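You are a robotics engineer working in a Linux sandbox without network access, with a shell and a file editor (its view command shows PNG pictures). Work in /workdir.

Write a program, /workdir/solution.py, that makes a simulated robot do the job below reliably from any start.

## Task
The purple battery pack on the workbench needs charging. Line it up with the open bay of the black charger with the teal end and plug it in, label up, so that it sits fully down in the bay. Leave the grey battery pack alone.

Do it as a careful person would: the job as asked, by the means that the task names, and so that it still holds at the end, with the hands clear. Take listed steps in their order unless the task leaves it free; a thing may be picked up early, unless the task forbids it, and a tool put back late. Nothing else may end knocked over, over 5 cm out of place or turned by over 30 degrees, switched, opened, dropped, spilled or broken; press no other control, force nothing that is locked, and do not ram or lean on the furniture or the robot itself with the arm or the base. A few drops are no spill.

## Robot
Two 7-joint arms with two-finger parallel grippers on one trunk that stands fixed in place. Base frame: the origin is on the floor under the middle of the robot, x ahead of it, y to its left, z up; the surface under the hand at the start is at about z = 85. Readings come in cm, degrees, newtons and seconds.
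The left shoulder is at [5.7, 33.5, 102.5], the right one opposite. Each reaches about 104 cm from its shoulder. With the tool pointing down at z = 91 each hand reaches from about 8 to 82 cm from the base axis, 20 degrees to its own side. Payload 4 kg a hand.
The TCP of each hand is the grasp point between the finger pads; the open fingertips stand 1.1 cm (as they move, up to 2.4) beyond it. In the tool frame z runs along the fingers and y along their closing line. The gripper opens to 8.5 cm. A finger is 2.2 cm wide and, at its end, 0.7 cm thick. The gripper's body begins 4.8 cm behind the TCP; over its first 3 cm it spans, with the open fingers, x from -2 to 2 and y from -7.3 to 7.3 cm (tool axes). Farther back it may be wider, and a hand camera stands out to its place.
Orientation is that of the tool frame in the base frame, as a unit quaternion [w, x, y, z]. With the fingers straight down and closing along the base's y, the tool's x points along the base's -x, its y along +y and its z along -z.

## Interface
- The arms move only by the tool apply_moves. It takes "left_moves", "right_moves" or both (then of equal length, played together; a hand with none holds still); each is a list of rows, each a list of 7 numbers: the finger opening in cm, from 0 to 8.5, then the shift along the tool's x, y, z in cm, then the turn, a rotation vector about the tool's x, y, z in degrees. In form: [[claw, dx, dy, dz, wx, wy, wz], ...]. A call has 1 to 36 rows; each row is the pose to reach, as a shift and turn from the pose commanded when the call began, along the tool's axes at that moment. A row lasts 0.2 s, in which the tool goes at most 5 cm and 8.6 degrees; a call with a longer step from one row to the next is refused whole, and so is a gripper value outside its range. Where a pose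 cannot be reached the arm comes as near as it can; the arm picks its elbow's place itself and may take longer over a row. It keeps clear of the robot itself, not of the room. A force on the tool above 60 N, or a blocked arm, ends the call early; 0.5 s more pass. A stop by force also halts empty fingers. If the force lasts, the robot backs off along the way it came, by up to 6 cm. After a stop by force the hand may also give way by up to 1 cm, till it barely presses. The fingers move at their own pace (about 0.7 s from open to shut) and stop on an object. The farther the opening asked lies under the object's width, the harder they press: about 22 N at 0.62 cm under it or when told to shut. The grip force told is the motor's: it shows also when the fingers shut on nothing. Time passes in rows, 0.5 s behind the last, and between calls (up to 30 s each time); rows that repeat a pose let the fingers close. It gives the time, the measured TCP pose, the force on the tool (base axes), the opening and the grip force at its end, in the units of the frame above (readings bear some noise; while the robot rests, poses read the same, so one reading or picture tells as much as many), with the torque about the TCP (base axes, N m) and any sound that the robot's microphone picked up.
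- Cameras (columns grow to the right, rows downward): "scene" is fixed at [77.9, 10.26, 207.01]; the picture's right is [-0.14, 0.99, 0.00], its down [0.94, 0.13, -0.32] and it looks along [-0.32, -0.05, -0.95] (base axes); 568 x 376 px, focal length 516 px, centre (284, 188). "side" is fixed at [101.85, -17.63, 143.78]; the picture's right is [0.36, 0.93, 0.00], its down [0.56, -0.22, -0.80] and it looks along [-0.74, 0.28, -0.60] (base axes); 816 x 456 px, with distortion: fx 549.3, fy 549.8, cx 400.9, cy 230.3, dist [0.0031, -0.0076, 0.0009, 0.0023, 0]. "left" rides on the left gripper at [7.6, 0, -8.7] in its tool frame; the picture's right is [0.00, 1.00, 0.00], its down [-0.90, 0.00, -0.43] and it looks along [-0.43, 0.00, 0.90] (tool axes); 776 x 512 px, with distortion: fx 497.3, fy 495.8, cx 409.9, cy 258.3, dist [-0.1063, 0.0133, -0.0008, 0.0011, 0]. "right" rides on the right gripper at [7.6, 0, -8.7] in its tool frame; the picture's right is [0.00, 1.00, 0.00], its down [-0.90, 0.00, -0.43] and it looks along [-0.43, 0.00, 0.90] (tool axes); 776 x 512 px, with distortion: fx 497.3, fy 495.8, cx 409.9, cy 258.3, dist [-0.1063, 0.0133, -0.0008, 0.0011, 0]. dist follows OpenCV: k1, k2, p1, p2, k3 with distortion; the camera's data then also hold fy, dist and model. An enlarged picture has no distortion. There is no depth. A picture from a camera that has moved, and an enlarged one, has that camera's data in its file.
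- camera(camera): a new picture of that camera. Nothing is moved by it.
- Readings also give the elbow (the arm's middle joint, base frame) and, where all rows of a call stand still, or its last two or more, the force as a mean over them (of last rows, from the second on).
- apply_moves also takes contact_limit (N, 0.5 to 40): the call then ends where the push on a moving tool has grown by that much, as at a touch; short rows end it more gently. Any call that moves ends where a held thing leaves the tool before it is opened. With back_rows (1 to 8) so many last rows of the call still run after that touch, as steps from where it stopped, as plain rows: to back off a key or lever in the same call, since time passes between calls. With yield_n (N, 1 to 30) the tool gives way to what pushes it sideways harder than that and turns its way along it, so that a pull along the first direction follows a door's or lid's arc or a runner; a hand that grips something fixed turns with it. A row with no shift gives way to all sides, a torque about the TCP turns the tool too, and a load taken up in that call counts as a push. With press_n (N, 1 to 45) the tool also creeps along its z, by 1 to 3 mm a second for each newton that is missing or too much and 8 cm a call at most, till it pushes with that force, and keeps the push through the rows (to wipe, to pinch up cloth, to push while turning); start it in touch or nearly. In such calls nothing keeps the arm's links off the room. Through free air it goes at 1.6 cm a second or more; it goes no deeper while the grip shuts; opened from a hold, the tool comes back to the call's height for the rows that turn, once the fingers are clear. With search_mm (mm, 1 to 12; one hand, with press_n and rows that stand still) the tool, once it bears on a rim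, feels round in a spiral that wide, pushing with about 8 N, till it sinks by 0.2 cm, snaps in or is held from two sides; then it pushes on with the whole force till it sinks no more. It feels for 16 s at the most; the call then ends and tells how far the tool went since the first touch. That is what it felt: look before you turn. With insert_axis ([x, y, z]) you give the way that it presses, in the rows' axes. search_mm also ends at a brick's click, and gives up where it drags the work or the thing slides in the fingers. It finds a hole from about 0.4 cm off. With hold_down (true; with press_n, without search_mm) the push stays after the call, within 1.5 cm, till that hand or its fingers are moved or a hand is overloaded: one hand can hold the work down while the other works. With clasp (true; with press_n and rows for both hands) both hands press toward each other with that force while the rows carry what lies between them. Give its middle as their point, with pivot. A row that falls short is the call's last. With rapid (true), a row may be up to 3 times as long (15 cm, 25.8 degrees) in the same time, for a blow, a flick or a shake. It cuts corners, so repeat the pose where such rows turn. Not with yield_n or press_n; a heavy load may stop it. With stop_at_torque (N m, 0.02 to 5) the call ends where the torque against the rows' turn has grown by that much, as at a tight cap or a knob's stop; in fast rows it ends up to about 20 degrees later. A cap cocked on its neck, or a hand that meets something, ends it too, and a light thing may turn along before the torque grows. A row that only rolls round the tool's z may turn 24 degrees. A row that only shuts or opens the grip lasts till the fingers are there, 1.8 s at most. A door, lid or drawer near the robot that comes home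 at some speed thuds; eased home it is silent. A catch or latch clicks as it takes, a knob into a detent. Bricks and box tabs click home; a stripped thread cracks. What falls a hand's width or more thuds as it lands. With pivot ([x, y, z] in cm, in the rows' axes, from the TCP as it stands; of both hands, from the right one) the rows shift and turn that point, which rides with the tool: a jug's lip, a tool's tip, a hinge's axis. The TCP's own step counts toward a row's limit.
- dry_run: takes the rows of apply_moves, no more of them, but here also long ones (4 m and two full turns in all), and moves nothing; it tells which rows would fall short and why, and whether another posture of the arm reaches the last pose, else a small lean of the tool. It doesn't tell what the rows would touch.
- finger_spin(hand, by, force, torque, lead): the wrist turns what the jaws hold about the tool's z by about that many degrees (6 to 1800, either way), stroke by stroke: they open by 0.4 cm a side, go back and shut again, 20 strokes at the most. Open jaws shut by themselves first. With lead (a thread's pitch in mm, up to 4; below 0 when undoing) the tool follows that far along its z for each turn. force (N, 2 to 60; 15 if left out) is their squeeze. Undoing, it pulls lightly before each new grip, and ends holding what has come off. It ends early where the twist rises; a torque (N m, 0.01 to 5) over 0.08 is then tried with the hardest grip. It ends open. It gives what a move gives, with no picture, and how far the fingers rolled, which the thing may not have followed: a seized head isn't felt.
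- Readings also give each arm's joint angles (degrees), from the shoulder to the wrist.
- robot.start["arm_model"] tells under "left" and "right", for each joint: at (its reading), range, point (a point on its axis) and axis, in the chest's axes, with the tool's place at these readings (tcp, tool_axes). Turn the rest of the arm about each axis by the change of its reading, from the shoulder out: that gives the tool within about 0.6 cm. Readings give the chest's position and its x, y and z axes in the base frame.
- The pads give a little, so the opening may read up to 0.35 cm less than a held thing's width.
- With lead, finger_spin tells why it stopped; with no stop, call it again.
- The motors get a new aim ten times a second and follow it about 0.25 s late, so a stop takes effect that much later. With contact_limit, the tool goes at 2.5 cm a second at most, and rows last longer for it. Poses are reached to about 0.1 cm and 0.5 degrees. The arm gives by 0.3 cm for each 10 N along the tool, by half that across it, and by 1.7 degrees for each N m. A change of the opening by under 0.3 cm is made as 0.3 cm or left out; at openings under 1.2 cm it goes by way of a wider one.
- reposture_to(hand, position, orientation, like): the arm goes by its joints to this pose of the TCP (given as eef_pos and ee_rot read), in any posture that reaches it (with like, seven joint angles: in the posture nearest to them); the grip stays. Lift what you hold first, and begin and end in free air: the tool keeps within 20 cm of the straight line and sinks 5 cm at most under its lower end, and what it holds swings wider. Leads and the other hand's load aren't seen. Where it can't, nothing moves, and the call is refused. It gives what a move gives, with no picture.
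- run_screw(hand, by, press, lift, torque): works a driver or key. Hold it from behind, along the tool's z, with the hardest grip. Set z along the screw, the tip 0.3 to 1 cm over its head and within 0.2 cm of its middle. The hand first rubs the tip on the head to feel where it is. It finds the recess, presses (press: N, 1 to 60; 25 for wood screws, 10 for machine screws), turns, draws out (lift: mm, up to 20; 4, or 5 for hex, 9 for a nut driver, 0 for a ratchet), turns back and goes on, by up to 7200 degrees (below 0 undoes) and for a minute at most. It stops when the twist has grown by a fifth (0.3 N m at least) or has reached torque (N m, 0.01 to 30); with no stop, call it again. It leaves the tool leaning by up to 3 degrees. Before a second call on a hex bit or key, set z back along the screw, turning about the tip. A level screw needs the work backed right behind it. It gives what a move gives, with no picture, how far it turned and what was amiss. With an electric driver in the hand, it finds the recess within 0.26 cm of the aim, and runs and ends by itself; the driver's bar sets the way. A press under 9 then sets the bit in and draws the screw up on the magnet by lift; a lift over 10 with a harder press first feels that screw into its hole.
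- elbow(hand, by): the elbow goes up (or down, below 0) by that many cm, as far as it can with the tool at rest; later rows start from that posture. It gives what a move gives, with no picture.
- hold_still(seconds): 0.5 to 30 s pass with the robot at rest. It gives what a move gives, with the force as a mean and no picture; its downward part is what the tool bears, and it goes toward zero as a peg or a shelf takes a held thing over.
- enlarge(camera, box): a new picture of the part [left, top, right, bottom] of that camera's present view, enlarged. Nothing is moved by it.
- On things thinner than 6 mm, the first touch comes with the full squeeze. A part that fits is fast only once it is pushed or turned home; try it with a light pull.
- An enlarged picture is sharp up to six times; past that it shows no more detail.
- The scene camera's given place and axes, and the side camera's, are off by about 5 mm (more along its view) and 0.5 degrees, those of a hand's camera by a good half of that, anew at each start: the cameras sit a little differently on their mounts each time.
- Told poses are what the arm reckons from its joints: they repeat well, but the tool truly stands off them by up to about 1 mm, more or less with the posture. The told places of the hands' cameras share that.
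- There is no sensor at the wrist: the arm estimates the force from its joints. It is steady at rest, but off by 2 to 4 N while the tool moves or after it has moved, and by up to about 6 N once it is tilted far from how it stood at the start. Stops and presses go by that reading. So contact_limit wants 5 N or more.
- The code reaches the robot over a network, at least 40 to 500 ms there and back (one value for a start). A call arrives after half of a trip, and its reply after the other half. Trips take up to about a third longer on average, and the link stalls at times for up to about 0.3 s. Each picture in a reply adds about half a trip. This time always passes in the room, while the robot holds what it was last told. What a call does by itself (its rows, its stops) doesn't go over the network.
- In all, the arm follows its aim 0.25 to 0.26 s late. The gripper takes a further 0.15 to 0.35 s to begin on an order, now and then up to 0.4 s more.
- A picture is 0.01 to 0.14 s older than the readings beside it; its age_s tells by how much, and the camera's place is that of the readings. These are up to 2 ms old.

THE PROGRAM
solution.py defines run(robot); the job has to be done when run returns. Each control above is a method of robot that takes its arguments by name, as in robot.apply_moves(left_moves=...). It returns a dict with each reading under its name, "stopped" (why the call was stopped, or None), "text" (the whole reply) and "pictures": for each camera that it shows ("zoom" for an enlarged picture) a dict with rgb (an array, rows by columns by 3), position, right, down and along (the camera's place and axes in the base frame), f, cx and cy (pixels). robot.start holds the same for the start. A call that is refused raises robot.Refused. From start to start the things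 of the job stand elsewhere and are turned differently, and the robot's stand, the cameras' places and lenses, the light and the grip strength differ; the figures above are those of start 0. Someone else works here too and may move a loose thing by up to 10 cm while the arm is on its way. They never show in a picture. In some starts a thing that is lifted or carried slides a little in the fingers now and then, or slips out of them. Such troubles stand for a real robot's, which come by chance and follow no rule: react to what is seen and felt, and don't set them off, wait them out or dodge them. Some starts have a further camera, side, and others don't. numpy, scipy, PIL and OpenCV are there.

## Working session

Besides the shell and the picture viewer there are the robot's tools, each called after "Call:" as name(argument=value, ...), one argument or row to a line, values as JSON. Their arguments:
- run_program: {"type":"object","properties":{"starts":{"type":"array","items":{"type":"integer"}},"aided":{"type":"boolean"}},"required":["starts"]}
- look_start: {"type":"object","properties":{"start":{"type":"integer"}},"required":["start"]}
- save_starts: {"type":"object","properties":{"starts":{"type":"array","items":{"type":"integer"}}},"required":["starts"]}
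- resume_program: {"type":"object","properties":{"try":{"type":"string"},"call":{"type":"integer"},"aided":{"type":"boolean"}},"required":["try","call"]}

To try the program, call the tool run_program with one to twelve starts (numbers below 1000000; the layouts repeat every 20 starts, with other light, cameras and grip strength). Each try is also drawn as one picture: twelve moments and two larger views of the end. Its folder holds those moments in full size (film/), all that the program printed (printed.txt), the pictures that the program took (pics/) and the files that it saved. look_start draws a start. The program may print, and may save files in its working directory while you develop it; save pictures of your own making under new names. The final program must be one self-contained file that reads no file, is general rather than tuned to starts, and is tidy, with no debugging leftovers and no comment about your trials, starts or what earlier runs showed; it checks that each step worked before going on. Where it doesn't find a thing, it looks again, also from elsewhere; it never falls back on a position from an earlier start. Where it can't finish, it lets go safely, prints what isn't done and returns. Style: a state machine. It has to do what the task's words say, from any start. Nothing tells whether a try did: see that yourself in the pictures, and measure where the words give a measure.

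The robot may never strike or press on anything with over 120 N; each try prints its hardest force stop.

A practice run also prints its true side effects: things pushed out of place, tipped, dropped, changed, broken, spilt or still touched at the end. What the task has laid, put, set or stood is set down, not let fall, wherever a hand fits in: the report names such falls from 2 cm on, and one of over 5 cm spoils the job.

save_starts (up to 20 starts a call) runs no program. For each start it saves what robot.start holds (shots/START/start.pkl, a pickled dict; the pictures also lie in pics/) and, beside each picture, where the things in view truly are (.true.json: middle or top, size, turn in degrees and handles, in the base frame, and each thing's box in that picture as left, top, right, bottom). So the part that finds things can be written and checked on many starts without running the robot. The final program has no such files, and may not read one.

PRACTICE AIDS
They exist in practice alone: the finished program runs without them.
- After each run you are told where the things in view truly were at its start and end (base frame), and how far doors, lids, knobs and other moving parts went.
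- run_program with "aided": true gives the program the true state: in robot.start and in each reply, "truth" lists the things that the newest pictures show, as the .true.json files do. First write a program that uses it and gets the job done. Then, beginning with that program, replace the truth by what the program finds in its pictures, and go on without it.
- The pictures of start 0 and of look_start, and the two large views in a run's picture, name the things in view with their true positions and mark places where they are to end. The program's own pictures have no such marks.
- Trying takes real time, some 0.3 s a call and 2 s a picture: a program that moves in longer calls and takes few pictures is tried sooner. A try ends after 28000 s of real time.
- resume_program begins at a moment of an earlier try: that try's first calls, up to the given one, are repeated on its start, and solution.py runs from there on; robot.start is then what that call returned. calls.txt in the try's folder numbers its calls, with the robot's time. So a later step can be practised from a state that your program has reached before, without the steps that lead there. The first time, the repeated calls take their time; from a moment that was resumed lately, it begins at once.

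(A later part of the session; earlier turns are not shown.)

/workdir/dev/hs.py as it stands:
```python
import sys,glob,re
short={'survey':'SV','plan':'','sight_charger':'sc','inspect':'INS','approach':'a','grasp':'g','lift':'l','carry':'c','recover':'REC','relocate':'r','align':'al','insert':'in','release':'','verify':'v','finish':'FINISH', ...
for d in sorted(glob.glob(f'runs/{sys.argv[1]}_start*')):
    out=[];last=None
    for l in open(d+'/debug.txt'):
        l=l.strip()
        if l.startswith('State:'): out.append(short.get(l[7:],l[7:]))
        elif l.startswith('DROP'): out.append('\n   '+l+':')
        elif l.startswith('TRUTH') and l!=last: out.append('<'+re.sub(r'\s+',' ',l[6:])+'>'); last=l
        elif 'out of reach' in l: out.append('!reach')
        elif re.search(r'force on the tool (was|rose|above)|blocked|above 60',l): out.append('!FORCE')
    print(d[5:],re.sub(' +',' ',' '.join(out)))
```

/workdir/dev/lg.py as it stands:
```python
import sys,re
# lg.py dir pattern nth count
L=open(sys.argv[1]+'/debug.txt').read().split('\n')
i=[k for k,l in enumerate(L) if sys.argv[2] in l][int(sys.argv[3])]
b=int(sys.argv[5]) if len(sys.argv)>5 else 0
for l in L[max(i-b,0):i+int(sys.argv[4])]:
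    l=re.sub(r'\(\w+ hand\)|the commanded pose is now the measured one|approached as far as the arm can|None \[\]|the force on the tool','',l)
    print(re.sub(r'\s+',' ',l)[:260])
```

Call:
run_program(
  starts=[0,8,7,17,14,5],
  aided=true,
)

```text
start 0: the program ran to its end; ended at 875 s after 432 calls; force stops 0; side effects: none; picture: runs/018_start0/film.png
truly, at the start (base frame, cm): purple battery pack middle [63.6, -0.2, 87.7], turned 4.0 degrees; charger bay top [48.0, 2.0, 88.0], turned 90.0 degrees; disc sander plug middle [35.2, 37.0, 97.0], turned 90.0 degrees; disc sander middle [63.5, 31.7, 97.6], turned 90.0 degrees; sanding disc middle [65.9, 31.0, 99.5], turned to -0.0 degrees (shut 0.0, open 360.0); oil jug middle [51.0, -18.0, 90.5], turned -180.0 degrees; battery charger plug middle [35.2, 11.0, 97.0], turned 90.0 degrees; disc sander cord middle [40.0, 34.8, 87.2]; new deal batten middle [40.0, -27.0, 86.7], turned 90.0 degrees; beeswax block middle [58.0, -10.0, 86.1], turned 90.0 degrees; battery charger cord middle [38.2, 8.3, 87.4]; battery charger middle [50.0, 2.0, 87.7], turned 90.0 degrees; hand brush middle [65.5, -24.9, 88.9], turned 90.0 degrees; oil pot middle [54.0, -33.0, 87.5], turned 90.0 degrees; scouring sponge middle [73.0, -10.0, 86.6]; stirring stick middle [76.0, 11.5, 85.2], turned 90.0 degrees
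truly, at the end (base frame, cm): purple battery pack middle [47.6, 2.0, 90.8], turned 90.0 degrees; charger bay top [47.6, 2.0, 88.0], turned 90.0 degrees; disc sander plug middle [35.2, 37.0, 97.0], turned 90.0 degrees; battery charger plug middle [35.2, 11.0, 97.0], turned 90.0 degrees; disc sander cord middle [40.0, 34.8, 87.2]; new deal batten middle [40.0, -27.0, 86.7], turned 90.0 degrees; disc sander middle [63.5, 31.7, 97.6], turned 90.0 degrees; sanding disc middle [65.9, 31.0, 99.5], turned to -0.0 degrees (shut 0.0, open 360.0); oil jug middle [51.0, -18.0, 90.5], turned -180.0 degrees; oil pot middle [54.0, -33.0, 87.5], turned 90.0 degrees; battery charger cord middle [38.0, 8.3, 87.5]; rough pine board middle [50.0, -55.0, 85.9], turned 90.0 degrees; hand brush middle [65.5, -24.9, 88.9], turned 90.0 degrees
truly, parts that move: sanding disc turns from 0 (shut) to 360 (open) degrees: -0 at the start, -0 to -0 on the way, -0 at the end; moisture meter key slides from 0 (shut) to 2 (open) mm: -0 at the start, -0 to -0 on the way, -0 at the end
The pack slipped out of the fingers.
The pack slipped out of the fingers.
The pack slipped out of the fingers.
The pack slipped out of the fingers.
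The pack slipped out of the fingers.
The pack slipped out of the fingers.
The pack slipped out of the fingers.
The pack slipped out of the fingers.
The pack slipped out of the fingers.
The purple pack sits fully down in the charger, label up, its arrow to the teal end.

start 8: the program ran to its end; ended at 558 s after 355 calls; force stops 0; side effects: none; picture: runs/018_start8/film.png
truly, at the start (base frame, cm): purple battery pack middle [62.6, -2.9, 87.7], turned 94.0 degrees; charger bay top [43.0, -3.0, 88.0], turned 90.0 degrees; battery charger plug middle [30.2, 6.0, 97.0], turned 90.0 degrees; disc sander middle [58.5, 26.6, 97.6], turned 90.0 degrees; oil jug middle [46.0, -23.0, 90.5], turned -180.0 degrees; sanding disc middle [61.0, 26.0, 99.5], turned to -0.0 degrees (shut 0.0, open 360.0); disc sander plug middle [30.2, 32.0, 97.0], turned 90.0 degrees; beeswax block middle [53.0, -15.0, 86.1], turned 90.0 degrees; disc sander cord middle [35.1, 29.8, 87.2]; battery charger middle [45.0, -3.0, 87.7], turned 90.0 degrees; battery charger cord middle [33.2, 3.2, 87.4]; hand brush middle [60.5, -30.0, 88.9], turned 90.0 degrees; new deal batten middle [35.0, -32.0, 86.7], turned 90.0 degrees; oil pot middle [49.0, -38.0, 87.5], turned 90.0 degrees; scouring sponge middle [68.0, -15.0, 86.6]; paint brush middle [69.0, -31.0, 85.8], turned 90.0 degrees
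truly, at the end (base frame, cm): purple battery pack middle [42.8, -3.1, 90.8], turned 90.0 degrees; charger bay top [42.7, -3.0, 88.0], turned 90.0 degrees; disc sander plug middle [30.2, 32.0, 97.0], turned 90.0 degrees; disc sander middle [58.5, 26.6, 97.6], turned 90.0 degrees; sanding disc middle [61.0, 26.0, 99.5], turned to -0.0 degrees (shut 0.0, open 360.0); oil jug middle [46.0, -23.0, 90.5], turned -180.0 degrees; disc sander cord middle [35.1, 29.8, 87.2]; new deal batten middle [35.0, -32.0, 86.7], turned 90.0 degrees; oil pot middle [49.0, -38.0, 87.5], turned 90.0 degrees; battery charger plug middle [30.2, 6.0, 97.0], turned 90.0 degrees; hand brush middle [60.5, -30.0, 88.9], turned 90.0 degrees; beeswax block middle [53.0, -15.0, 86.1], turned 90.0 degrees; rough pine board middle [45.0, -60.0, 85.9], turned 90.0 degrees
truly, parts that move: sanding disc turns from 0 (shut) to 360 (open) degrees: -0 at the start, -0 to -0 on the way, -0 at the end; moisture meter key slides from 0 (shut) to 2 (open) mm: -0 at the start, -0 to -0 on the way, -0 at the end
The pack slipped out of the fingers.
The pack slipped out of the fingers.
The pack slipped out of the fingers.
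The pack slipped out of the fingers.
The pack slipped out of the fingers.
The pack slipped out of the fingers.
The pack slipped out of the fingers.
The pack slipped out of the fingers.
The pack slipped out of the fingers.
The pack slipped out of the fingers.
The pack slipped out of the fingers.
The purple pack sits fully down in the charger, label up, its arrow to the teal end.

start 7: the program ran to its end; ended at 441 s after 252 calls; force stops 0; side effects: none; picture: runs/018_start7/film.png
truly, at the start (base frame, cm): purple battery pack middle [62.7, -0.4, 87.7], turned -63.0 degrees; charger bay top [43.0, 2.0, 88.0], turned 90.0 degrees; battery charger plug middle [30.2, 11.0, 97.0], turned 90.0 degrees; sanding disc middle [61.0, 31.0, 99.5], turned to -0.0 degrees (shut 0.0, open 360.0); disc sander middle [58.5, 31.6, 97.6], turned 90.0 degrees; oil jug middle [46.0, -18.0, 90.5], turned -180.0 degrees; battery charger cord middle [33.2, 8.2, 87.4]; battery charger middle [45.0, 2.0, 87.7], turned 90.0 degrees; disc sander plug middle [30.2, 37.0, 97.0], turned 90.0 degrees; new deal batten middle [35.0, -27.0, 86.7], turned 90.0 degrees; disc sander cord middle [35.1, 34.8, 87.2]; beeswax block middle [53.0, -10.0, 86.1], turned 90.0 degrees; hand brush middle [60.5, -25.0, 88.9], turned 90.0 degrees; oil pot middle [49.0, -33.0, 87.5], turned 90.0 degrees; stirring stick middle [71.0, 11.5, 85.2], turned 90.0 degrees; scouring sponge middle [68.0, -10.0, 86.6]
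truly, at the end (base frame, cm): purple battery pack middle [43.2, 1.9, 90.8], turned 90.0 degrees; charger bay top [43.0, 2.0, 88.0], turned 90.0 degrees; disc sander plug middle [30.2, 37.0, 97.0], turned 90.0 degrees; disc sander middle [58.5, 31.7, 97.6], turned 90.0 degrees; sanding disc middle [61.0, 31.0, 99.5], turned to -0.0 degrees (shut 0.0, open 360.0); battery charger plug middle [30.2, 11.0, 97.0], turned 90.0 degrees; disc sander cord middle [35.1, 34.8, 87.2]; new deal batten middle [35.0, -27.0, 86.7], turned 90.0 degrees; oil jug middle [46.0, -18.0, 90.5], turned -180.0 degrees; oil pot middle [49.0, -33.0, 87.5], turned 90.0 degrees; hand brush middle [60.5, -25.0, 88.9], turned 90.0 degrees; rough pine board middle [45.0, -55.0, 85.9], turned 90.0 degrees; battery charger cord middle [33.2, 8.2, 87.4]
truly, parts that move: sanding disc turns from 0 (shut) to 360 (open) degrees: -0 at the start, -0 to -0 on the way, -0 at the end; moisture meter key slides from 0 (shut) to 2 (open) mm: -0 at the start, -0 to -0 on the way, -0 at the end
The pack slipped out of the fingers.
The pack slipped out of the fingers.
The purple pack sits fully down in the charger, label up, its arrow to the teal end.

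start 17: the program ran to its end; ended at 1895 s after 986 calls; force stops 1, the hardest at 60 N; side effects: charger was pushed out of place; picture: runs/018_start17/film.png
truly, at the start (base frame, cm): purple battery pack middle [65.8, 1.0, 87.7], turned 133.0 degrees; charger bay top [48.0, 2.0, 88.0], turned 90.0 degrees; oil jug middle [51.0, -18.0, 90.5], turned -180.0 degrees; battery charger plug middle [35.2, 11.0, 97.0], turned 90.0 degrees; disc sander plug middle [35.2, 37.0, 97.0], turned 90.0 degrees; new deal batten middle [40.0, -27.0, 86.7], turned 90.0 degrees; beeswax block middle [58.0, -10.0, 86.1], turned 90.0 degrees; battery charger middle [50.0, 2.0, 87.7], turned 90.0 degrees; hand brush middle [65.5, -25.0, 88.9], turned 90.0 degrees; disc sander middle [63.5, 31.6, 97.6], turned 90.0 degrees; disc sander cord middle [40.1, 34.8, 87.2]; battery charger cord middle [38.2, 8.2, 87.4]; sanding disc middle [66.0, 31.0, 99.5], turned to -0.0 degrees (shut 0.0, open 360.0); oil pot middle [54.0, -33.0, 87.5], turned 90.0 degrees; scouring sponge middle [73.0, -10.0, 86.6]; paint brush middle [74.0, -26.0, 85.8], turned 90.0 degrees
truly, at the end (base frame, cm): purple battery pack middle [74.7, 7.8, 89.6], turned 78.0 degrees; charger bay top [57.7, 7.0, 88.0], turned 95.0 degrees; disc sander plug middle [35.2, 37.0, 97.0], turned 90.0 degrees; battery charger plug middle [35.2, 11.0, 97.0], turned 90.0 degrees; disc sander cord middle [40.1, 34.8, 87.2]; new deal batten middle [40.0, -27.0, 86.7], turned 90.0 degrees; disc sander middle [63.5, 31.6, 97.6], turned 90.0 degrees; sanding disc middle [66.0, 31.0, 99.5], turned to -0.0 degrees (shut 0.0, open 360.0); oil jug middle [51.0, -18.0, 90.5], turned -180.0 degrees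; oil pot middle [54.0, -33.0, 87.5], turned 90.0 degrees; battery charger cord middle [43.7, 9.6, 88.4]; rough pine board middle [50.0, -55.0, 85.9], turned 90.0 degrees; hand brush middle [65.5, -25.0, 88.9], turned 90.0 degrees
truly, parts that move: sanding disc turns from 0 (shut) to 360 (open) degrees: -0 at the start, -0 to -0 on the way, -0 at the end; moisture meter key slides from 0 (shut) to 2 (open) mm: -0 at the start, -0 to -0 on the way, -0 at the end
The pack slipped out of the fingers.
The pack slipped out of the fingers.
The pack slipped out of the fingers.
The pack slipped out of the fingers.
Not done: the purple pack is not seated in the charger.

start 14: the program ran to its end; ended at 491 s after 298 calls; force stops 0; side effects: none; picture: runs/018_start14/film.png
truly, at the start (base frame, cm): purple battery pack middle [71.1, -9.0, 87.7], turned 150.0 degrees; charger bay top [48.1, -8.0, 88.0], turned 90.0 degrees; disc sander plug middle [35.2, 27.0, 97.0], turned 90.0 degrees; battery charger plug middle [35.2, 1.0, 97.0], turned 90.0 degrees; oil jug middle [51.0, -28.0, 90.5], turned -180.0 degrees; disc sander middle [63.5, 21.7, 97.6], turned 90.0 degrees; disc sander cord middle [40.0, 24.8, 87.2]; sanding disc middle [66.0, 21.0, 99.5], turned to -0.0 degrees (shut 0.0, open 360.0); new deal batten middle [40.0, -37.0, 86.7], turned 90.0 degrees; oil pot middle [54.0, -43.0, 87.5], turned 90.0 degrees; battery charger cord middle [38.2, -1.7, 87.4]; hand brush middle [65.5, -34.9, 88.9], turned 90.0 degrees; beeswax block middle [58.0, -20.0, 86.1], turned 90.0 degrees; battery charger middle [50.0, -8.0, 87.7], turned 90.0 degrees; paint brush middle [74.0, -36.0, 85.8], turned 90.0 degrees; scouring sponge middle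 [73.0, -20.0, 86.6]
truly, at the end (base frame, cm): purple battery pack middle [47.6, -8.0, 90.8], turned 91.0 degrees; charger bay top [47.8, -8.0, 88.0], turned 91.0 degrees; disc sander plug middle [35.2, 27.0, 97.0], turned 90.0 degrees; new deal batten middle [40.0, -37.0, 86.7], turned 90.0 degrees; oil jug middle [51.0, -28.0, 90.5], turned -180.0 degrees; disc sander cord middle [40.0, 24.8, 87.2]; disc sander middle [63.5, 21.7, 97.6], turned 90.0 degrees; sanding disc middle [66.0, 21.0, 99.5], turned to -0.0 degrees (shut 0.0, open 360.0); oil pot middle [54.0, -43.0, 87.5], turned 90.0 degrees; battery charger plug middle [35.2, 1.0, 97.0], turned 90.0 degrees; hand brush middle [65.5, -34.9, 88.9], turned 90.0 degrees; beeswax block middle [58.0, -20.0, 86.1], turned 90.0 degrees; battery charger middle [49.8, -8.0, 87.7], turned 91.0 degrees
truly, parts that move: sanding disc turns from 0 (shut) to 360 (open) degrees: -0 at the start, -0 to -0 on the way, -0 at the end; moisture meter key slides from 0 (shut) to 2 (open) mm: -0 at the start, -0 to -0 on the way, -0 at the end
The pack slipped out of the fingers.
The pack slipped out of the fingers.
The purple pack sits fully down in the charger, label up, its arrow to the teal end.

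start 5: the program ran to its end; ended at 441 s after 263 calls; force stops 0; side effects: none; picture: runs/018_start5/film.png
truly, at the start (base frame, cm): purple battery pack middle [66.5, -0.5, 87.7], turned -30.0 degrees; charger bay top [48.1, -3.0, 88.0], turned 90.0 degrees; battery charger plug middle [35.2, 6.0, 97.0], turned 90.0 degrees; oil jug middle [51.0, -23.0, 90.5], turned -180.0 degrees; disc sander plug middle [35.2, 32.0, 97.0], turned 90.0 degrees; new deal batten middle [40.0, -32.0, 86.7], turned 90.0 degrees; battery charger middle [50.0, -3.0, 87.7], turned 90.0 degrees; beeswax block middle [58.0, -15.0, 86.1], turned 90.0 degrees; battery charger cord middle [38.2, 3.3, 87.4]; hand brush middle [65.5, -29.9, 88.9], turned 90.0 degrees; oil pot middle [54.0, -38.0, 87.5], turned 90.0 degrees; disc sander cord middle [40.0, 29.8, 87.2]; disc sander middle [63.5, 26.7, 97.6], turned 90.0 degrees; sanding disc middle [65.9, 26.0, 99.5], turned to -0.0 degrees (shut 0.0, open 360.0); scouring sponge middle [73.0, -15.0, 86.6]; paint brush middle [74.0, -31.0, 85.8], turned 90.0 degrees
truly, at the end (base frame, cm): purple battery pack middle [47.7, -2.9, 90.8], turned 90.0 degrees; charger bay top [47.6, -3.0, 88.0], turned 90.0 degrees; disc sander plug middle [35.2, 32.0, 97.0], turned 90.0 degrees; disc sander cord middle [40.0, 29.8, 87.2]; new deal batten middle [40.0, -32.0, 86.7], turned 90.0 degrees; oil jug middle [51.0, -23.0, 90.5], turned -180.0 degrees; disc sander middle [63.5, 26.7, 97.6], turned 90.0 degrees; battery charger plug middle [35.2, 6.0, 97.0], turned 90.0 degrees; sanding disc middle [65.9, 26.0, 99.5], turned to -0.0 degrees (shut 0.0, open 360.0); oil pot middle [54.0, -38.0, 87.5], turned 90.0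 degrees; hand brush middle [65.5, -29.9, 88.9], turned 90.0 degrees
truly, parts that move: sanding disc turns from 0 (shut) to 360 (open) degrees: -0 at the start, -0 to -0 on the way, -0 at the end; moisture meter key slides from 0 (shut) to 2 (open) mm: -0 at the start, -0 to -0 on the way, -0 at the end
The pack slipped out of the fingers.
The pack slipped out of the fingers.
The purple pack sits fully down in the charger, label up, its arrow to the teal end.
```

```bash
cd /workdir && python dev/hs.py 018 | sed -E 's/(!reach )+/!reach /g' | cut -c1-1000
```

```text
018_start0 SV sc <[15.6 -2.1 87.7] yaw 4.0 tilt 0> a g l REC r <[15.1 -1.9 87.7] yaw 9.0 tilt 0> a g l REC r <[16.2 -1.7 87.7] yaw 10.0 tilt 0> a g l c !reach 
 DROP far [9.3 6.6 5.4] 24.0 -1.4 112: REC !reach r !reach INS <[18.5 -1.3 87.7] yaw -159.0 tilt 0> sc <[18.5 -1.4 87.7] yaw -159.0 tilt 0> a g l c 
 DROP against [9.3 6.6 5.4] 14.1 0.2 94: SV <[14.1 0.2 87.7] yaw -176.0 tilt 0> a SLIDE r <[17.1 0.4 87.7] yaw -176.0 tilt 0> a g l REC r <[16.6 0. 87.7] yaw 174.0 tilt 0> a g l c 
 DROP sander [9.3 6.6 5.4] 17.9 8.0 -8: SV <[18. 8. 88.] yaw 82.0 tilt 4> a g l c 
 DROP edge [9.3 6.6 5.4] 11.2 1.1 -8: REC r INS <[18.9 -0.6 89.6] yaw 70.0 tilt 90> a g l c TIP INS !reach <[21.2 -0.2 87.7] yaw 93.0 tilt 0> a g l c 
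 DROP edge [9.3 6.6 5.4] 10.5 0.5 20: REC r INS <[16.2 1.9 89.6] yaw 90.0 tilt 90> a g l c TIP REC r INS <[21.8 2.1 89.6] yaw 65.0 tilt 90> a SLIDE r INS <[16.1 0.6 89.6] yaw 65.0 tilt 90> !reach a g l c TIP !reach INS <[24.2 -0.3 87.7] yaw 90.0 tilt 0> a g l REC r <[24.4 -0.4 87.7] yaw 91.0 tilt 0> a g l c REC r <[16.1 -0.7 87.7] yaw 94.0 tilt 0> a g l c al in v FINISH
018_start14 SV sc <[23. -1.1 87.7] yaw 150.0 tilt 0> a g l c 
 DROP far [9.3 6.6 5.4] 22.6 -0.0 24: SV <[22.6 -0. 87.7] yaw 114.0 tilt 0> a g l c 
 DROP against [9.3 6.6 5.4] 14.1 2.4 -91: SV <[13.6 2.6 87.7] yaw -2.0 tilt 0> a SLIDE r <[16.4 -0. 87.7] yaw -3.0 tilt 0> a g l c 
 DROP sander [9.3 6.6 5.4] 18.4 8.6 -69: SV <[18.2 8.3 88. ] yaw 21.0 tilt 6> sc <[18.6 8.5 88. ] yaw 21.0 tilt 6> a g l c 
 DROP edge [9.3 6.6 5.4] 9.6 -1.2 -94: REC r INS <[16.9 -1.6 88.3] yaw 152.0 tilt 90> a g l c TIP INS !reach <[21.2 0.4 87.7] yaw 1.0 tilt 0> a g l c 
 DROP edge [9.3 6.6 5.4] 10.2 -0.2 -69: REC r INS <[15.9 0.4 88.3] yaw 55.0 tilt 90> a g l c TIP INS !reach <[21.5 0.6 87.7] yaw -1.0 tilt 0> a g l c al in v FINISH
018_start17 SV sc <[17.6 -0.9 87.7] yaw 133.0 tilt 0> a <[23.7 -1.4 87.7] yaw 131.0 tilt 0> sc <[23.9 -1.5 87.7] yaw 131.0 tilt 0> a g l REC r <[23.9 -1.2 87.7] yaw 131.0 tilt 0> a g l c !reach 
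 DROP far [9.3 6.6 5.4] 22.0 0.3 -98: !reach SV <[ 9.4 -0. 93.2] yaw -8.0 tilt 0> a a g l c 
 DROP against [9.3 6.6 5.4] 14.2 2.7 -97: SV <[14.2 2.6 87.7] yaw -6.0 tilt 0> a SLIDE r <[16.4 0.4 87.7] yaw -5.0 tilt 0> a g l c 
 DROP sander [9.3 6.6 5.4] 18.8 7.6 -97: REC r INS <[16.2 8.3 93.8] yaw -141.0 tilt 90> a g l c TIP PUTBACK SV sc <[12.5 -3.7 88.3] yaw -122.0 tilt 90> INS a SLIDE r INS !reach <[16. -1.8 88.3] yaw 177.0 tilt 90> a g l c TIP INS <[21.5 2.1 88. ] yaw 5.0 tilt 3> a SLIDE r <[16.8 2. 88. ] yaw 7.0 tilt 3> a g l c 
 DROP edge [9.3 6.6 5.4] 9.4 0.8 -101: REC r INS <[14.4 2.3 88.3] yaw -168.0 tilt 90> a SLIDE r INS !reach <[17. 0.9 88.3] yaw -168.0 tilt 90> a g l c TIP INS <[21.3 2.2 88. ] yaw 4.0 tilt 3> a SLIDE r <[16.9 1.9 88. ] yaw 6.0 tilt 3> a g l c 
 DROP edge [9.3 6.6 5.4] 10.4 -1.0 -90: !reach REC r <[ 7.5 0. 92.7] yaw 5.0 tilt 0> a g l c al in al in PUTBACK SV sc <[18. 1.9 89.9] yaw 76.0 tilt 90> INS !reach a SLIDE r INS <[15.4 1. 89.6] yaw 76.0 tilt 90> a SLIDE r INS <[17.6 2.9 89.6] yaw 77.0 tilt 90> a SLIDE r INS <[15.4 0.8 89.6] yaw 76.0 tilt 90> a SLIDE r INS <[17. 3.2 89.6] yaw 77.0 tilt 90> a SLIDE r INS <[16.1 0.4 89.6] yaw 76.0 tilt 90> a SLIDE r INS <[16.9 3.2 89.6] yaw 77.0 tilt 90> a SLIDE r INS <[16.3 0.6 89.6] yaw 77.0 tilt 90> a SLIDE r INS <[16.3 3.6 89.6] yaw 77.0 tilt 90> a SLIDE r INS <[16.4 0.8 89.6] yaw 77.0 tilt 90> a SLIDE r INS <[15.6 3.6 89.6] yaw 77.0 tilt 90> a SLIDE r INS <[16.5 0.7 89.6] yaw 77.0 tilt 90> a SLIDE r INS <[15.9 3.5 89.6] yaw 78.0 tilt 90> a SLIDE r INS <[16.8 0.7 89.6] yaw 77.0 tilt 90> a SLIDE r INS <[14.7 2.7 89.6] yaw 77.0 tilt 90> a SLIDE r INS <[16.3 0.4 89.6] yaw 77.0 tilt 90> a SLIDE r INS <[16.4 3.2 89.6] yaw 78.0 tilt 90> a SLIDE r INS <[16.5 0.4 89.6] yaw 77.0 tilt 90> a SLI
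018_start5 SV sc <[18.3 2.6 87.7] yaw -30.0 tilt 0> a <[22.5 0.9 87.7] yaw -27.0 tilt 0> a g l c !reach 
 DROP far [9.3 6.6 5.4] 22.7 1.8 -78: !reach SV <[22.3 1.9 87.7] yaw 12.0 tilt 0> sc <[22.4 1.7 87.7] yaw 12.0 tilt 0> a g l c 
 DROP against [9.3 6.6 5.4] 14.2 -2.7 -84: SV <[14.1 -2.9 87.7] yaw 6.0 tilt 0> a SLIDE r <[16.2 0.5 87.7] yaw 6.0 tilt 0> a g l c !reach 
 DROP sander [9.3 6.6 5.4] 16.0 7.9 -51: SV <[15.8 7.9 87.7] yaw 39.0 tilt 0> a g l c 
 DROP edge [9.3 6.6 5.4] 9.8 -0.8 -47: REC r INS <[14.9 -5.4 89.6] yaw 88.0 tilt 90> a g l c TIP INS <[21.4 -0. 87.7] yaw 91.0 tilt 0> a g l c 
 DROP edge [9.3 6.6 5.4] 11.4 -1.1 -19: REC r INS <[17.4 -3.7 89.6] yaw 89.0 tilt 90> a g l c TIP INS <[21.3 -0.2 87.7] yaw 89.0 tilt 0> a g l c al in v FINISH
018_start7 SV sc <[19.7 -2.5 87.7] yaw -63.0 tilt 0> a g l c 
 DROP far [9.3 6.6 5.4] 21.6 0.8 -157: SV <[21.8 0.7 87.7] yaw -67.0 tilt 0> a g l c 
 DROP against [9.3 6.6 5.4] 14.1 0.4 88: SV <[13.8 0.4 87.7] yaw 177.0 tilt 0> a SLIDE r <[16.7 -0.4 87.7] yaw 177.0 tilt 0> a g l c 
 DROP sander [9.3 6.6 5.4] 18.8 8.1 92: SV <[18.5 8.2 88. ] yaw -178.0 tilt 6> a g l c 
 DROP edge [9.3 6.6 5.4] 10.6 1.4 113: REC r INS <[16.6 5.1 88.3] yaw -43.0 tilt 90> a g l c TIP INS <[22. -0. 87.7] yaw -179.0 tilt 0> a g l c 
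 DROP edge [9.3 6.6 5.4] 11.2 -0.8 82: REC r INS <[16.3 -2.3 88.3] yaw -19.0 tilt 90> a g l c TIP INS <[21.2 -0.1 87.7] yaw -180.0 tilt 0> a g l c al in v FINISH
018_start8 SV sc <[19.5 0.1 87.7] yaw 94.0 tilt 0> a g l REC r <[19.5 0.2 87.7] yaw 94.0 tilt 0> a g l REC r <[19.5 0.3 87.7] yaw 94.0 tilt 0> a g l REC r <[19.5 0.4 87.7] yaw 94.0 tilt 0> a g l REC r <[19.7 0.4 87.7] yaw 94.0 tilt 0> a g l c 
 DROP far [9.3 6.6 5.4] 22.0 -1.6 -53: SV <[22. -1.5 87.7] yaw 37.0 tilt 0> a g l REC r <[23.1 -1.4 87.7] yaw 25.0 tilt 0> a g l c 
 DROP against [9.3 6.6 5.4] 14.2 1.4 -98: SV <[14.2 1.3 87.7] yaw -8.0 tilt 0> a SLIDE r <[16.9 -0. 87.7] yaw -8.0 tilt 0> a g l REC r <[17. -0.1 87.7] yaw -8.0 tilt 0> a g l c 
 DROP sander [9.3 6.6 5.4] 19.8 8.3 32: SV <[19.7 8.4 88.1] yaw 122.0 tilt 6> sc <[20.1 8.5 88.1] yaw 122.0 tilt 6> a g l c 
 DROP edge [9.3 6.6 5.4] 8.8 -0.3 14: REC r <[15.1 5. 87.7] yaw 104.0 tilt 0> a g l c 
 DROP edge [9.3 6.6 5.4] 11.4 -0.9 29: REC r INS <[16.3 0.8 89.6] yaw 113.0 tilt 90> a g l c TIP !reach INS !reach <[21.1 0.1 87.7] yaw 90.0 tilt 0> a g l REC r <[21.3 1.1 87.7] yaw 95.0 tilt 0> a g l c REC r <[17.3 0.7 87.7] yaw 96.0 tilt 0> a g l REC r <[17.4 0.7 87.7] yaw 93.0 tilt 0> a g l c al in v FINISH
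```

```bash
cd /workdir && python dev/lg.py runs/017_start0 "State: tip_over" 0 42 8 | cut -c1-230
```

```text
 held [64.99 -0.54 91.54] [ 0. 0. 97.1] in grip [ 0.03 0.03 -0.03] [-0.1 -0.2 0.3]
 97.0 left [65.02, -0.59, 93.45] -83.2 5.4 [-0.2, 0.2, -4.0] [36.3, 60.8, 31.2, 29.2, -27.2, 93.5, -118.4] E [36.1, 11.7, 122.69] 
 held [64.99 -0.56 94.62] [ 0.1 0.1 97.1] in grip [ 0.03 0.03 -0.03] [-0.1 -0.2 0.3]
State: carry
 98.8 left [64.64, 1.95, 93.38] -83.2 5.4 [-0.6, 0.6, -3.4] [36.6, 57.3, 31.4, 37.6, -26.2, 89.4, -114.8] E [34.98, 12.31, 124.89] 
 held [64.61 1.98 94.55] [-0. -0.2 97.1] in grip [ 0.03 0.03 -0.03] [-0.1 -0.2 0.3]
 100.7 left [64.63, 1.86, 93.44] -90.2 5.4 [-1.6, 0.6, -3.8] [36.9, 57.3, 32.6, 37.8, -27.3, 89.5, -107.6] E [34.9, 12.09, 124.87] 
 held [64.6 1.89 94.61] [-0.1 0.1 90.1] in grip [ 0.03 0.03 -0.03] [-0.1 -0.2 0.3]
State: tip_over
TIP [9.3 5.4 6.6] [ 0 -1 0]
 102.9 left [66.51, 1.95, 94.05] -90.1 5.4 [-1.5, 0.7, -3.7] [49.0, 48.2, 39.8, 62.7, -24.2, 60.9, -105.1] E [27.31, 9.6, 130.19] 
 held [66.13 1.97 95.16] [-18. -0.3 90.3] in grip [ 0.03 0.03 -0.03] [-0.1 -0.2 0.3]
 105.2 left elbow 2.2 [66.52, 1.95, 94.01] -90.1 5.4 [-0.8, 0.1, -3.2] [40.2, 45.3, 19.2, 62.1, -5.9, 58.4, -115.8] E [29.29, 14.13, 131.88] 
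 106.8 left [68.44, 1.94, 93.96] -90.4 5.4 [-0.6, 0.1, -4.1] [51.0, 41.5, 28.6, 81.4, 1.0, 29.6, -124.3] E [24.2, 11.52, 133.79] 
 held [67.73 1.97 94.89] [-36.1 -0.1 90. ] in grip [ 0.03 0.03 -0.03] [-0.1 -0.2 0.3]
 109.1 left [70.35, 1.85, 93.44] -90.4 5.4 [-0.3, -0.1, -5.4] [66.1, 49.0, 47.7, 95.2, 2.3, 2.2, -136.3] E [19.69, 3.98, 129.79] 
 held [69.39 1.89 94.11] [-54.1 0.3 89.7] in grip [ 0.03 0.03 -0.03] [-0.1 -0.2 0.3]
 110.7 left elbow 4.3 [70.34, 1.85, 93.41] -90.4 5.4 [-0.1, -0.2, -5.0] [66.2, 49.0, 47.8, 95.2, 2.3, 2.2, -136.3] E [19.58, 4.0, 129.71] None ['left hand out of reach, : row 1']
 113.3 left [70.36, 1.95, 90.37] -90.4 5.4 [-0.3, -0.4, -2.6] [66.3, 52.8, 48.0, 96.0, -0.1, -0.6, -136.9] E [20.3, 2.3, 127.5] stopped in row 3 : changed by as much as was asked; the commanded pose now lies on the row's line, as 
 118.2 left elbow 4.9 [70.37, 1.96, 90.34] -90.2 5.4 [0.1, 0.4, -3.7] [47.7, 45.1, 15.3, 95.2, -80.8, -21.6, -41.9] E [26.59, 11.2, 131.99] 
 119.4 left [70.4, 1.93, 90.75] -90.4 5.4 [0.0, 0.0, -4.2] [47.8, 44.8, 15.5, 95.1, -81.8, -21.3, -40.7] E [26.38, 11.41, 132.19] 
 121.4 left [70.35, 1.93, 90.77] -90.4 7.48 [-0.6, 0.3, -0.4] [47.8, 44.7, 15.5, 95.1, -82.0, -21.3, -40.5] E [26.4, 11.41, 132.3] 
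 124.2 left [67.13, 1.96, 93.11] -90.5 7.48 [-1.0, 0.1, -0.2] [50.3, 39.9, 15.1, 99.7, -84.4, -23.5, -38.6] E [23.81, 12.5, 134.6] 
 125.9 left [67.13, 1.99, 101.15] -90.4 7.48 [-0.7, -0.5, 0.3] [46.7, 32.0, 9.5, 95.1, -105.4, -27.7, -11.7] E [21.79, 17.11, 138.1] 
 127.9 left [67.11, 1.97, 101.14] -90.4 8.52 [-0.8, -0.6, 0.3] [46.8, 32.0, 9.5, 95.1, -105.4, -27.7, -11.8] E [21.81, 17.0, 138.1] 
State: inspect
 130.8 left [48.02, 1.94, 112.91] -90.6 8.52 [0.3, 0.8, -0.2] [22.4, 33.4, -32.8, 49.8, -162.0, -100.7, 43.5] E [27.4, 24.89, 137.78] 
 134.5 left [44.0, 12.65, 115.45] -168.6 8.52 [-0.6, 0.1, 1.1] [-3.5, 23.4, -53.3, 66.0, -161.2, -98.9, 124.2] E [22.21, 34.8, 141.3] 
 136.4 left elbow 1.6 [44.04, 12.58, 115.44] -168.5 8.52 [0.2, 0.7, 0.2] [9.2, 18.8, -29.4, 66.4, -170.9, -97.0, 132.4] E [19.2, 31.5, 142.42] 
 140.0 left [40.16, 22.63, 117.71] 117.8 8.52 [0.2, 0.2, 1.4] [-30.1, 43.0, -114.3, 74.6, -135.5, -117.3, 175.2] E [29.81, 48.38, 133.61] None ['left hand out of reach, : row 13 (row 13: joint 6, 7 at its end (1 is at the shoulder
 141.1 left elbow 10.7 [40.15, 22.64, 117.72] 117.8 8.52 [0.5, 0.2, 1.0] [-30.1, 43.0, -114.3, 74.6, -135.6, -117.3, 175.2] E [29.71, 48.42, 133.7] None ['left hand out of reach, : row 1']
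 142.2 left [40.06, 22.61, 117.7] 117.3 8.52 [0.8, 0.8, 0.4] [-30.2, 43.0, -114.5, 74.8, -135.6, -117.3, 175.4] E [29.7, 48.51, 133.58] None ['left hand out of reach, : row 1 (row 1: joint 6, 7 at its end (1 is at the shoulder); s
 156.2 left reposture [36.0, 34.01, 120.47] 35.2 8.52 [-0.4, 0.3, 0.2] [7.2, -1.3, 9.0, 78.7, 0.3, 102.4, 146.7] E [5.2, 33.61, 144.51] 
 159.8 left [47.99, 1.88, 113.0] 35.2 8.52 [-0.7, 1.3, 0.8] [33.7, 30.6, -6.2, 50.1, 3.4, 99.4, 106.4] E [24.0, 21.61, 138.69] 
 163.4 left [63.73, 3.07, 109.19] 90.1 8.52 [-0.7, 1.1, 0.4] [30.3, 33.0, 6.3, 56.2, -4.2, 70.9, 66.3] E [26.11, 21.89, 137.69] 
 pack [70.02 1.86 90.29] [ 0.3 0.3 -88.5]
 seat [21.91 -0.1 -3.21] [ 0. 0. -88.5]
State: plan
TRUTH [21.8 -0.1 87.7] yaw 1.0 tilt 0
 grip left 180 20 1.2
State: approach
 166.7 left [64.55, 1.95, 97.23] 91.5 8.52 [-0.3, 1.2, 0.5] [19.2, 47.0, -0.2, 51.9, -19.2, 74.7, 73.2] E [35.19, 23.4, 131.18] 
 170.2 left [70.0, 1.78, 94.26] 91.5 8.52 [-0.7, 0.5, -0.6] [17.8, 57.8, 0.0, 35.0, -19.0, 80.9, 72.6] E [40.09, 22.59, 124.89] 
 pack [69.96 1.88 90.31] [ 0.1 0.1 -88.6]
State: grasp
 173.8 left [69.94, 1.87, 89.41] 91.5 8.52 [-0.4, 0.2, 0.2] [17.6, 59.0, -0.7, 41.5, -19.0, 73.6, 75.0] E [40.48, 22.57, 124.2] 
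 between [69.94 1.89 90.31] [ -0.1 -0.2 -88.6]
 176.8 left [69.93, 1.87, 89.46] 91.5 6.6 [-0.9, -0.2, -0.1] [17.6, 58.9, -0.7, 41.5, -19.0, 73.7, 75.0] E [40.48, 22.57, 124.2] 
State: lift
 held [69.99 1.88 90.31] [ 0.1 -0.1 -88.5] in grip [-0.01 0.06 -0.12] [ 0.2 -0.1 0.1]
```

```bash
cd /workdir && grep -n "charger \[\|^DROP\|above 60\|put_back" runs/018_start17/debug.txt | cut -c1-150 | head -40; python dev/lg.py runs/018_start17 "DROP sander" 0 16 12 | cut -c1-230
```

```text
5:    pack [66.12  0.53 90.97] [-0.  -0.  42.6] charger [55.56  1.55 91.18] [ 0.  -0.  -0.1]
12:    charger [55.3   1.96 90.45] [0.  0.  0.3]
15:    charger [55.45  1.87 90.47] [ 0.  -0.   0.2]
34:    charger [54.96  2.12 91.41] [ 0.   0.  -0.1]
37:    charger [55.36  1.87 91.38] [-0.   0.1 -0.1]
82:DROP far [9.3 6.6 5.4] 22.0 0.3 -98
124:DROP against [9.3 6.6 5.4] 14.2 2.7 -97
134:    pack [62.55  4.19 91.15] [  0.    0.  -96.5] charger [55.24  1.6  91.21] [ 0.  -0.   0.6]
186:DROP sander [9.3 6.6 5.4] 18.8 7.6 -97
233:State: put_back
243:    pack None charger [59.26  6.66 91.2 ] [ 0.  -0.   5.1]
244:    pack None charger [59.26  6.66 91.2 ] [ 0.  -0.   5.1]
246:    pack None charger [59.26  6.66 91.2 ] [ 0.  -0.   5.1]
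253:    charger [59.08  7.05 90.45] [0.  0.  5.5]
257:    charger [59.11  7.03 90.48] [ 0.  -0.   5.3]
383:DROP edge [9.3 6.6 5.4] 9.4 0.8 -101
516:DROP edge [9.3 6.6 5.4] 10.4 -1.0 -90
565:State: put_back
575:    pack None charger [65.24  7.08 91.2 ] [ 0.  -0.   4.5]
576:    pack None charger [65.24  7.08 91.2 ] [ 0.  -0.   4.5]
578:    pack None charger [65.24  7.08 91.2 ] [ 0.  -0.   4.5]
585:    charger [65.06  7.5  90.5 ] [-0.  0.  5.]
588:    charger [65.07  7.49 90.5 ] [ 0.  -0.   4.8]
 250.2 left [64.43, 2.36, 89.17] 85.2 8.51 [0.0, -0.2, 0.0] [29.6, 56.3, 5.6, 44.2, -4.3, 79.6, 69.0] E [36.72, 16.22, 125.79] 
 between [64.41 2.4 90.37] [ 0.4 0. -94.7]
 252.6 left [64.44, 2.34, 89.22] 85.2 6.6 [0.7, -0.2, -0.3] [29.6, 56.2, 5.5, 44.3, -4.2, 79.5, 69.0] E [36.72, 16.22, 125.79] 
State: lift
 held [64.39 2.41 90.38] [ 0.3 -0. -94.8] in grip [-0.07 -0.05 -0.04] [ 0. -0.3 0. ]
 255.0 left [64.48, 2.37, 96.92] 85.2 6.6 [0.6, 0.0, -5.9] [29.1, 55.1, 5.3, 32.4, -3.9, 92.5, 68.5] E [36.4, 16.69, 126.51] 
 held [64.43 2.43 98.09] [ 0.3 0. -94.7] in grip [-0.07 -0.05 -0.03] [ 0. -0.3 0.1]
State: carry
 256.5 left [64.48, 2.36, 96.92] 85.2 6.6 [0.6, 0.0, -5.9] [29.1, 55.1, 5.3, 32.5, -3.9, 92.4, 68.5] E [36.4, 16.69, 126.51] 
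 259.1 left [48.02, 1.96, 96.98] 85.2 6.6 [2.3, -0.2, -5.5] [39.6, 32.4, 5.3, 76.3, -2.7, 71.7, 60.5] E [23.78, 18.99, 138.01] 
 260.1 left [48.03, 1.96, 96.98] 82.9 6.6 [0.3, -1.0, -5.5] [39.2, 32.4, 4.7, 76.3, -2.4, 71.6, 62.6] E [23.92, 19.1, 138.0] 
 263.3 left [67.01, 9.66, 97.74] 83.0 2.88 [1.4, -0.6, -0.9] [22.0, 52.8, 4.1, 35.7, -3.2, 91.0, 77.4] E [37.3, 20.9, 127.91] stopped in row 9 : the held thing left the tool; []
DROP sander [9.3 6.6 5.4] 18.8 7.6 -97
 265.7 left [67.04, 9.6, 97.94] 83.0 8.56 [2.0, 0.6, 2.0] [22.0, 52.8, 4.1, 35.4, -3.2, 91.2, 77.4] E [37.3, 20.9, 127.91] 
State: recover
 266.7 left [66.95, 9.56, 99.67] 83.0 8.51 [-1.2, 0.6, -1.8] [22.0, 53.1, 4.1, 31.5, -3.2, 94.9, 77.2] E [37.39, 20.91, 127.69] 
 268.2 left [66.94, 9.56, 99.7] 83.0 8.51 [-1.1, 0.7, -1.5] [22.0, 53.1, 4.1, 31.5, -3.2, 94.9, 77.2] E [37.39, 20.91, 127.69] 
State: relocate
 pack None
 271.6 left [66.95, 9.61, 102.65] 83.0 8.51 [-1.3, 0.2, -1.0] [21.7, 54.5, 4.0, 23.2, -3.3, 101.9, 76.9] E [38.0, 20.79, 126.89] 
State: inspect
 274.3 left [47.96, 2.07, 113.06] 83.0 8.51 [0.8, -0.2, -1.5] [36.9, 29.8, 1.7, 50.9, -1.1, 99.0, 61.3] E [23.11, 20.8, 139.01] 
 276.6 left [64.05, 9.43, 109.83] 94.4 8.51 [1.4, 0.8, -1.3] [24.4, 38.6, 6.3, 42.3, -4.1, 89.3, 65.8] E [30.21, 22.62, 135.3] 
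 pack None
 280.3 left [63.95, 10.95, 109.96] 159.4 8.51 [-0.7, 0.1, -0.4] [25.2, 43.9, 15.9, 31.6, -11.5, 100.8, 4.0] E [32.8, 21.01, 132.7] 
 283.8 left [63.76, 12.67, 109.83] -136.1 8.51 [-0.1, -0.8, -0.3] [30.5, 36.9, 28.1, 47.7, -18.5, 88.8, -54.3] E [28.3, 20.6, 135.91] 
 pack None
 body [9.3 5.4 6.6] [ 0 -1 0] [64.47 10.33 97.08] [ 0. 0. 69.1] 0.04
```

```bash
cd /workdir && sed -n 510,570p runs/018_start17/debug.txt | sed -E 's/the commanded pose (is now the measured one|now lies on the row.s line, as far along as the tool got)//; s/None \[\]//; s/ +/ /g; s/\] \[[-0-9., ]+\] E \[[-0-9., ]+\]/]/' | cut -c1-200; grep -n "stops so far: 1" runs/018_start17/debug.txt | head -1 | cut -c1-400
```

```text
 held [68.81 8.19 98. ] [ 0.8 2.9 -83.6] in grip [-0.06 -0.05 -0.07] [0.1 0. 0.1]
State: carry
 680.0 left [68.91, 8.2, 97.14] 96.3 6.6 [2.2, -0.4, -5.6] None ['stops so far: 1, the hardest at 60 N']
 683.0 left [52.03, 6.23, 97.13] 96.4 6.6 [1.0, 0.2, -1.4] None ['stops so far: 1, the hardest at 60 N']
 684.8 left [51.88, 6.39, 97.06] 95.3 6.6 [1.2, -0.8, 0.0] None ['stops so far: 1, the hardest at 60 N']
 686.5 left [61.88, 6.36, 97.27] 94.9 6.6 [-12.6, 1.9, 3.7] None ['stops so far: 1, the hardest at 60 N']
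DROP edge [9.3 6.6 5.4] 10.4 -1.0 -90
 688.9 left [61.66, 6.38, 97.31] 94.7 8.51 [-1.8, 1.2, -1.2] None ["left hand out of reach, approached as far as the arm can: row 1 (row 1: the arm can't take that pose from this posture; short by 0.0
State: recover
 690.7 left [62.59, 6.34, 99.1] 94.7 8.51 [0.4, -0.3, -0.7] None ['stops so far: 1, the hardest at 60 N']
 692.3 left [62.59, 6.35, 99.12] 94.7 8.51 [0.3, -0.4, -0.4] None ['stops so far: 1, the hardest at 60 N']
State: relocate
 pack [59.44 6.39 95.35] [ 0.4 0.2 -85.1]
 seat [ 7.48 -0.67 1.85] [ 0. 0. -90.4]
State: plan
TRUTH [ 7.5 0. 92.7] yaw 5.0 tilt 0
 grip left 180 0 -2.0
State: approach
 696.9 left [59.41, 6.43, 99.2] 94.9 8.51 [0.6, -1.7, -1.7] None ['stops so far: 1, the hardest at 60 N']
 pack [59.45 6.41 95.36] [ 0.3 0.3 -85.2]
State: grasp
 700.2 left [59.45, 6.38, 94.04] 95.1 8.51 [2.3, -0.9, -1.5] None ['stops so far: 1, the hardest at 60 N']
 between [59.42 6.39 95.4 ] [ 0.2 0. -85.2]
 702.6 left [59.48, 6.35, 94.13] 94.7 6.6 [1.6, 0.5, -2.3] None ['stops so far: 1, the hardest at 60 N']
State: lift
 held [59.37 6.41 95.4 ] [ 0.3 -0. -85.2] in grip [-0.07 -0.1 0.07] [0.4 0.1 0.1]
 704.2 left [59.45, 6.37, 96.75] 94.7 6.6 [-0.5, -0.8, -4.8] None ['stops so far: 1, the hardest at 60 N']
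 held [59.37 6.43 98.02] [ 0.3 -0. -85.3] in grip [-0.06 -0.08 0.07] [0.4 0.1 0. ]
State: carry
 706.1 left [51.92, 6.29, 96.83] 94.6 6.6 [1.3, -1.3, -4.7] None ['stops so far: 1, the hardest at 60 N']
 held [51.87 6.31 98.1 ] [ 0.1 0.3 -85.3] in grip [-0.03 -0.06 0.07] [0.5 0.1 0.1]
 710.3 left [52.03, 6.43, 96.81] -174.8 6.6 [1.1, -0.3, -5.9] None ['stops so far: 1, the hardest at 60 N']
 held [51.91 6.24 98.08] [-0.3 0. 5.2] in grip [-0.13 -0.2 0.07] [0.5 0.1 0. ]
State: align
 held [51.91 6.24 98.06] [-0.3 0. 5.2] in grip [-0.13 -0.19 0.05] [0.5 0.1 0. ]
 off [-0.03 -0.12 1.66] 0.3 charger None
 712.5 left [51.96, 6.59, 95.16] -174.4 6.6 [2.2, 1.5, -4.5] None ['stops so far: 1, the hardest at 60 N']
 held [51.88 6.39 96.45] [0. 0.3 5.7] in grip [-0.11 -0.2 0.09] [0.5 0.1 0.1]
 off [-0.05 0.02 0.05] 0.5 charger None
State: insert
 714.8 left [52.09, 6.56, 94.12] -174.7 6.6 [0.1, -0.8, -2.0] stopped in row 6 (left hand): the force on the tool changed by as much as was asked; ['stops so far: 1, the hardest at 60 N']
 held [51.97 6.35 95.4 ] [ 0.2 -0. 5.4] in grip [-0.14 -0.21 0.08] [0.6 0.2 0.1]
 off [ 0.04 -0.03 1.9 ] [ 0.2 -0. 0.1]
 716.6 left [52.04, 6.6, 96.87] -174.7 6.6 [0.5, -0.8, -5.5] None ['stops so far: 1, the hardest at 60 N']
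State: align
 held [51.92 6.39 98.14] [ 0.3 -0.1 5.4] in grip [-0.13 -0.2 0.07] [0.5 0.1 0.1]
 off [-0. 0.02 1.74] 0.3 charger None
 718.4 left [52.12, 6.53, 95.13] -174.8 6.6 [2.7, 1.2, -4.4] None ['stops so far: 1, the hardest at 60 N']
 held [51.92 6.32 96.33] [-0.1 0.1 5.3] in grip [-0.21 -0.21 -0. ] [0.6 0.2 0.2]
 off [-0.01 -0.05 -0.07] 0.1 charger None
State: insert
 720.7 left [52.12, 6.5, 94.14] -174.7 6.6 [2.1, -0.4, -3.2] stopped in row 6 (left hand): the force on the tool changed by as much as was asked; ['stops so far: 1, the hardest at 60 N']
 held [52.01 6.32 95.41] [0. 0. 5.3] in grip [-0.13 -0.18 0.07] [0.4 0.1 0.1]
 off [ 0.07 -0.06 1.91] [0. 0. 0.]
 722.5 left [52.04, 6.52, 96.82] -174.8 6.6 [2.0, 0.6, -7.0] None ['stops so far: 1, the hardest at 60 N']
State: put_back
 723.6 left [52.04, 6.52, 96.82] -174.8 6.6 [1.9, 0.9, -6.9] None ['stops so far: 1, the hardest at 60 N']
 725.7 left [68.53, 8.12, 96.83] -174.8 6.6 [0.6, 0.7, -5.1] None ['stops so far: 1, the hardest at 60 N']
 727.8 left [68.49, 8.12, 94.63] -174.8 6.6 [-0.3, 1.5, -3.2] stopped in row 2 (left hand): the force on the tool changed by as much as was asked; ['stops so far: 1, the hardest at 60 N']
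 729.7 left [68.5, 8.12, 94.63] -174.8 8.51 [0.6, 2.5, -1.4] None ['stops so far: 1, the hardest at 60 N']
 731.4 left [68.41, 8.08, 99.61] -174.8 8.51 [1.3, 0.7, -2.3] None ['stops so far: 1, the hardest at 60 N']
231:    317.7 left  [70.35, 2.15, 94.62] 90.1 5.59 [1.2, 0.6, -2.8] [62.6, 45.3, 42.6, 94.5, 27.9, 4.6, 21.9] E [20.48, 6.49, 131.82] stopped in row 4 (left hand): the force on the tool passed its limit at 60 N (the readings are from after the stop); the commanded pose is now the measured one ['stops so far: 1, the hardest at 60 N']
```

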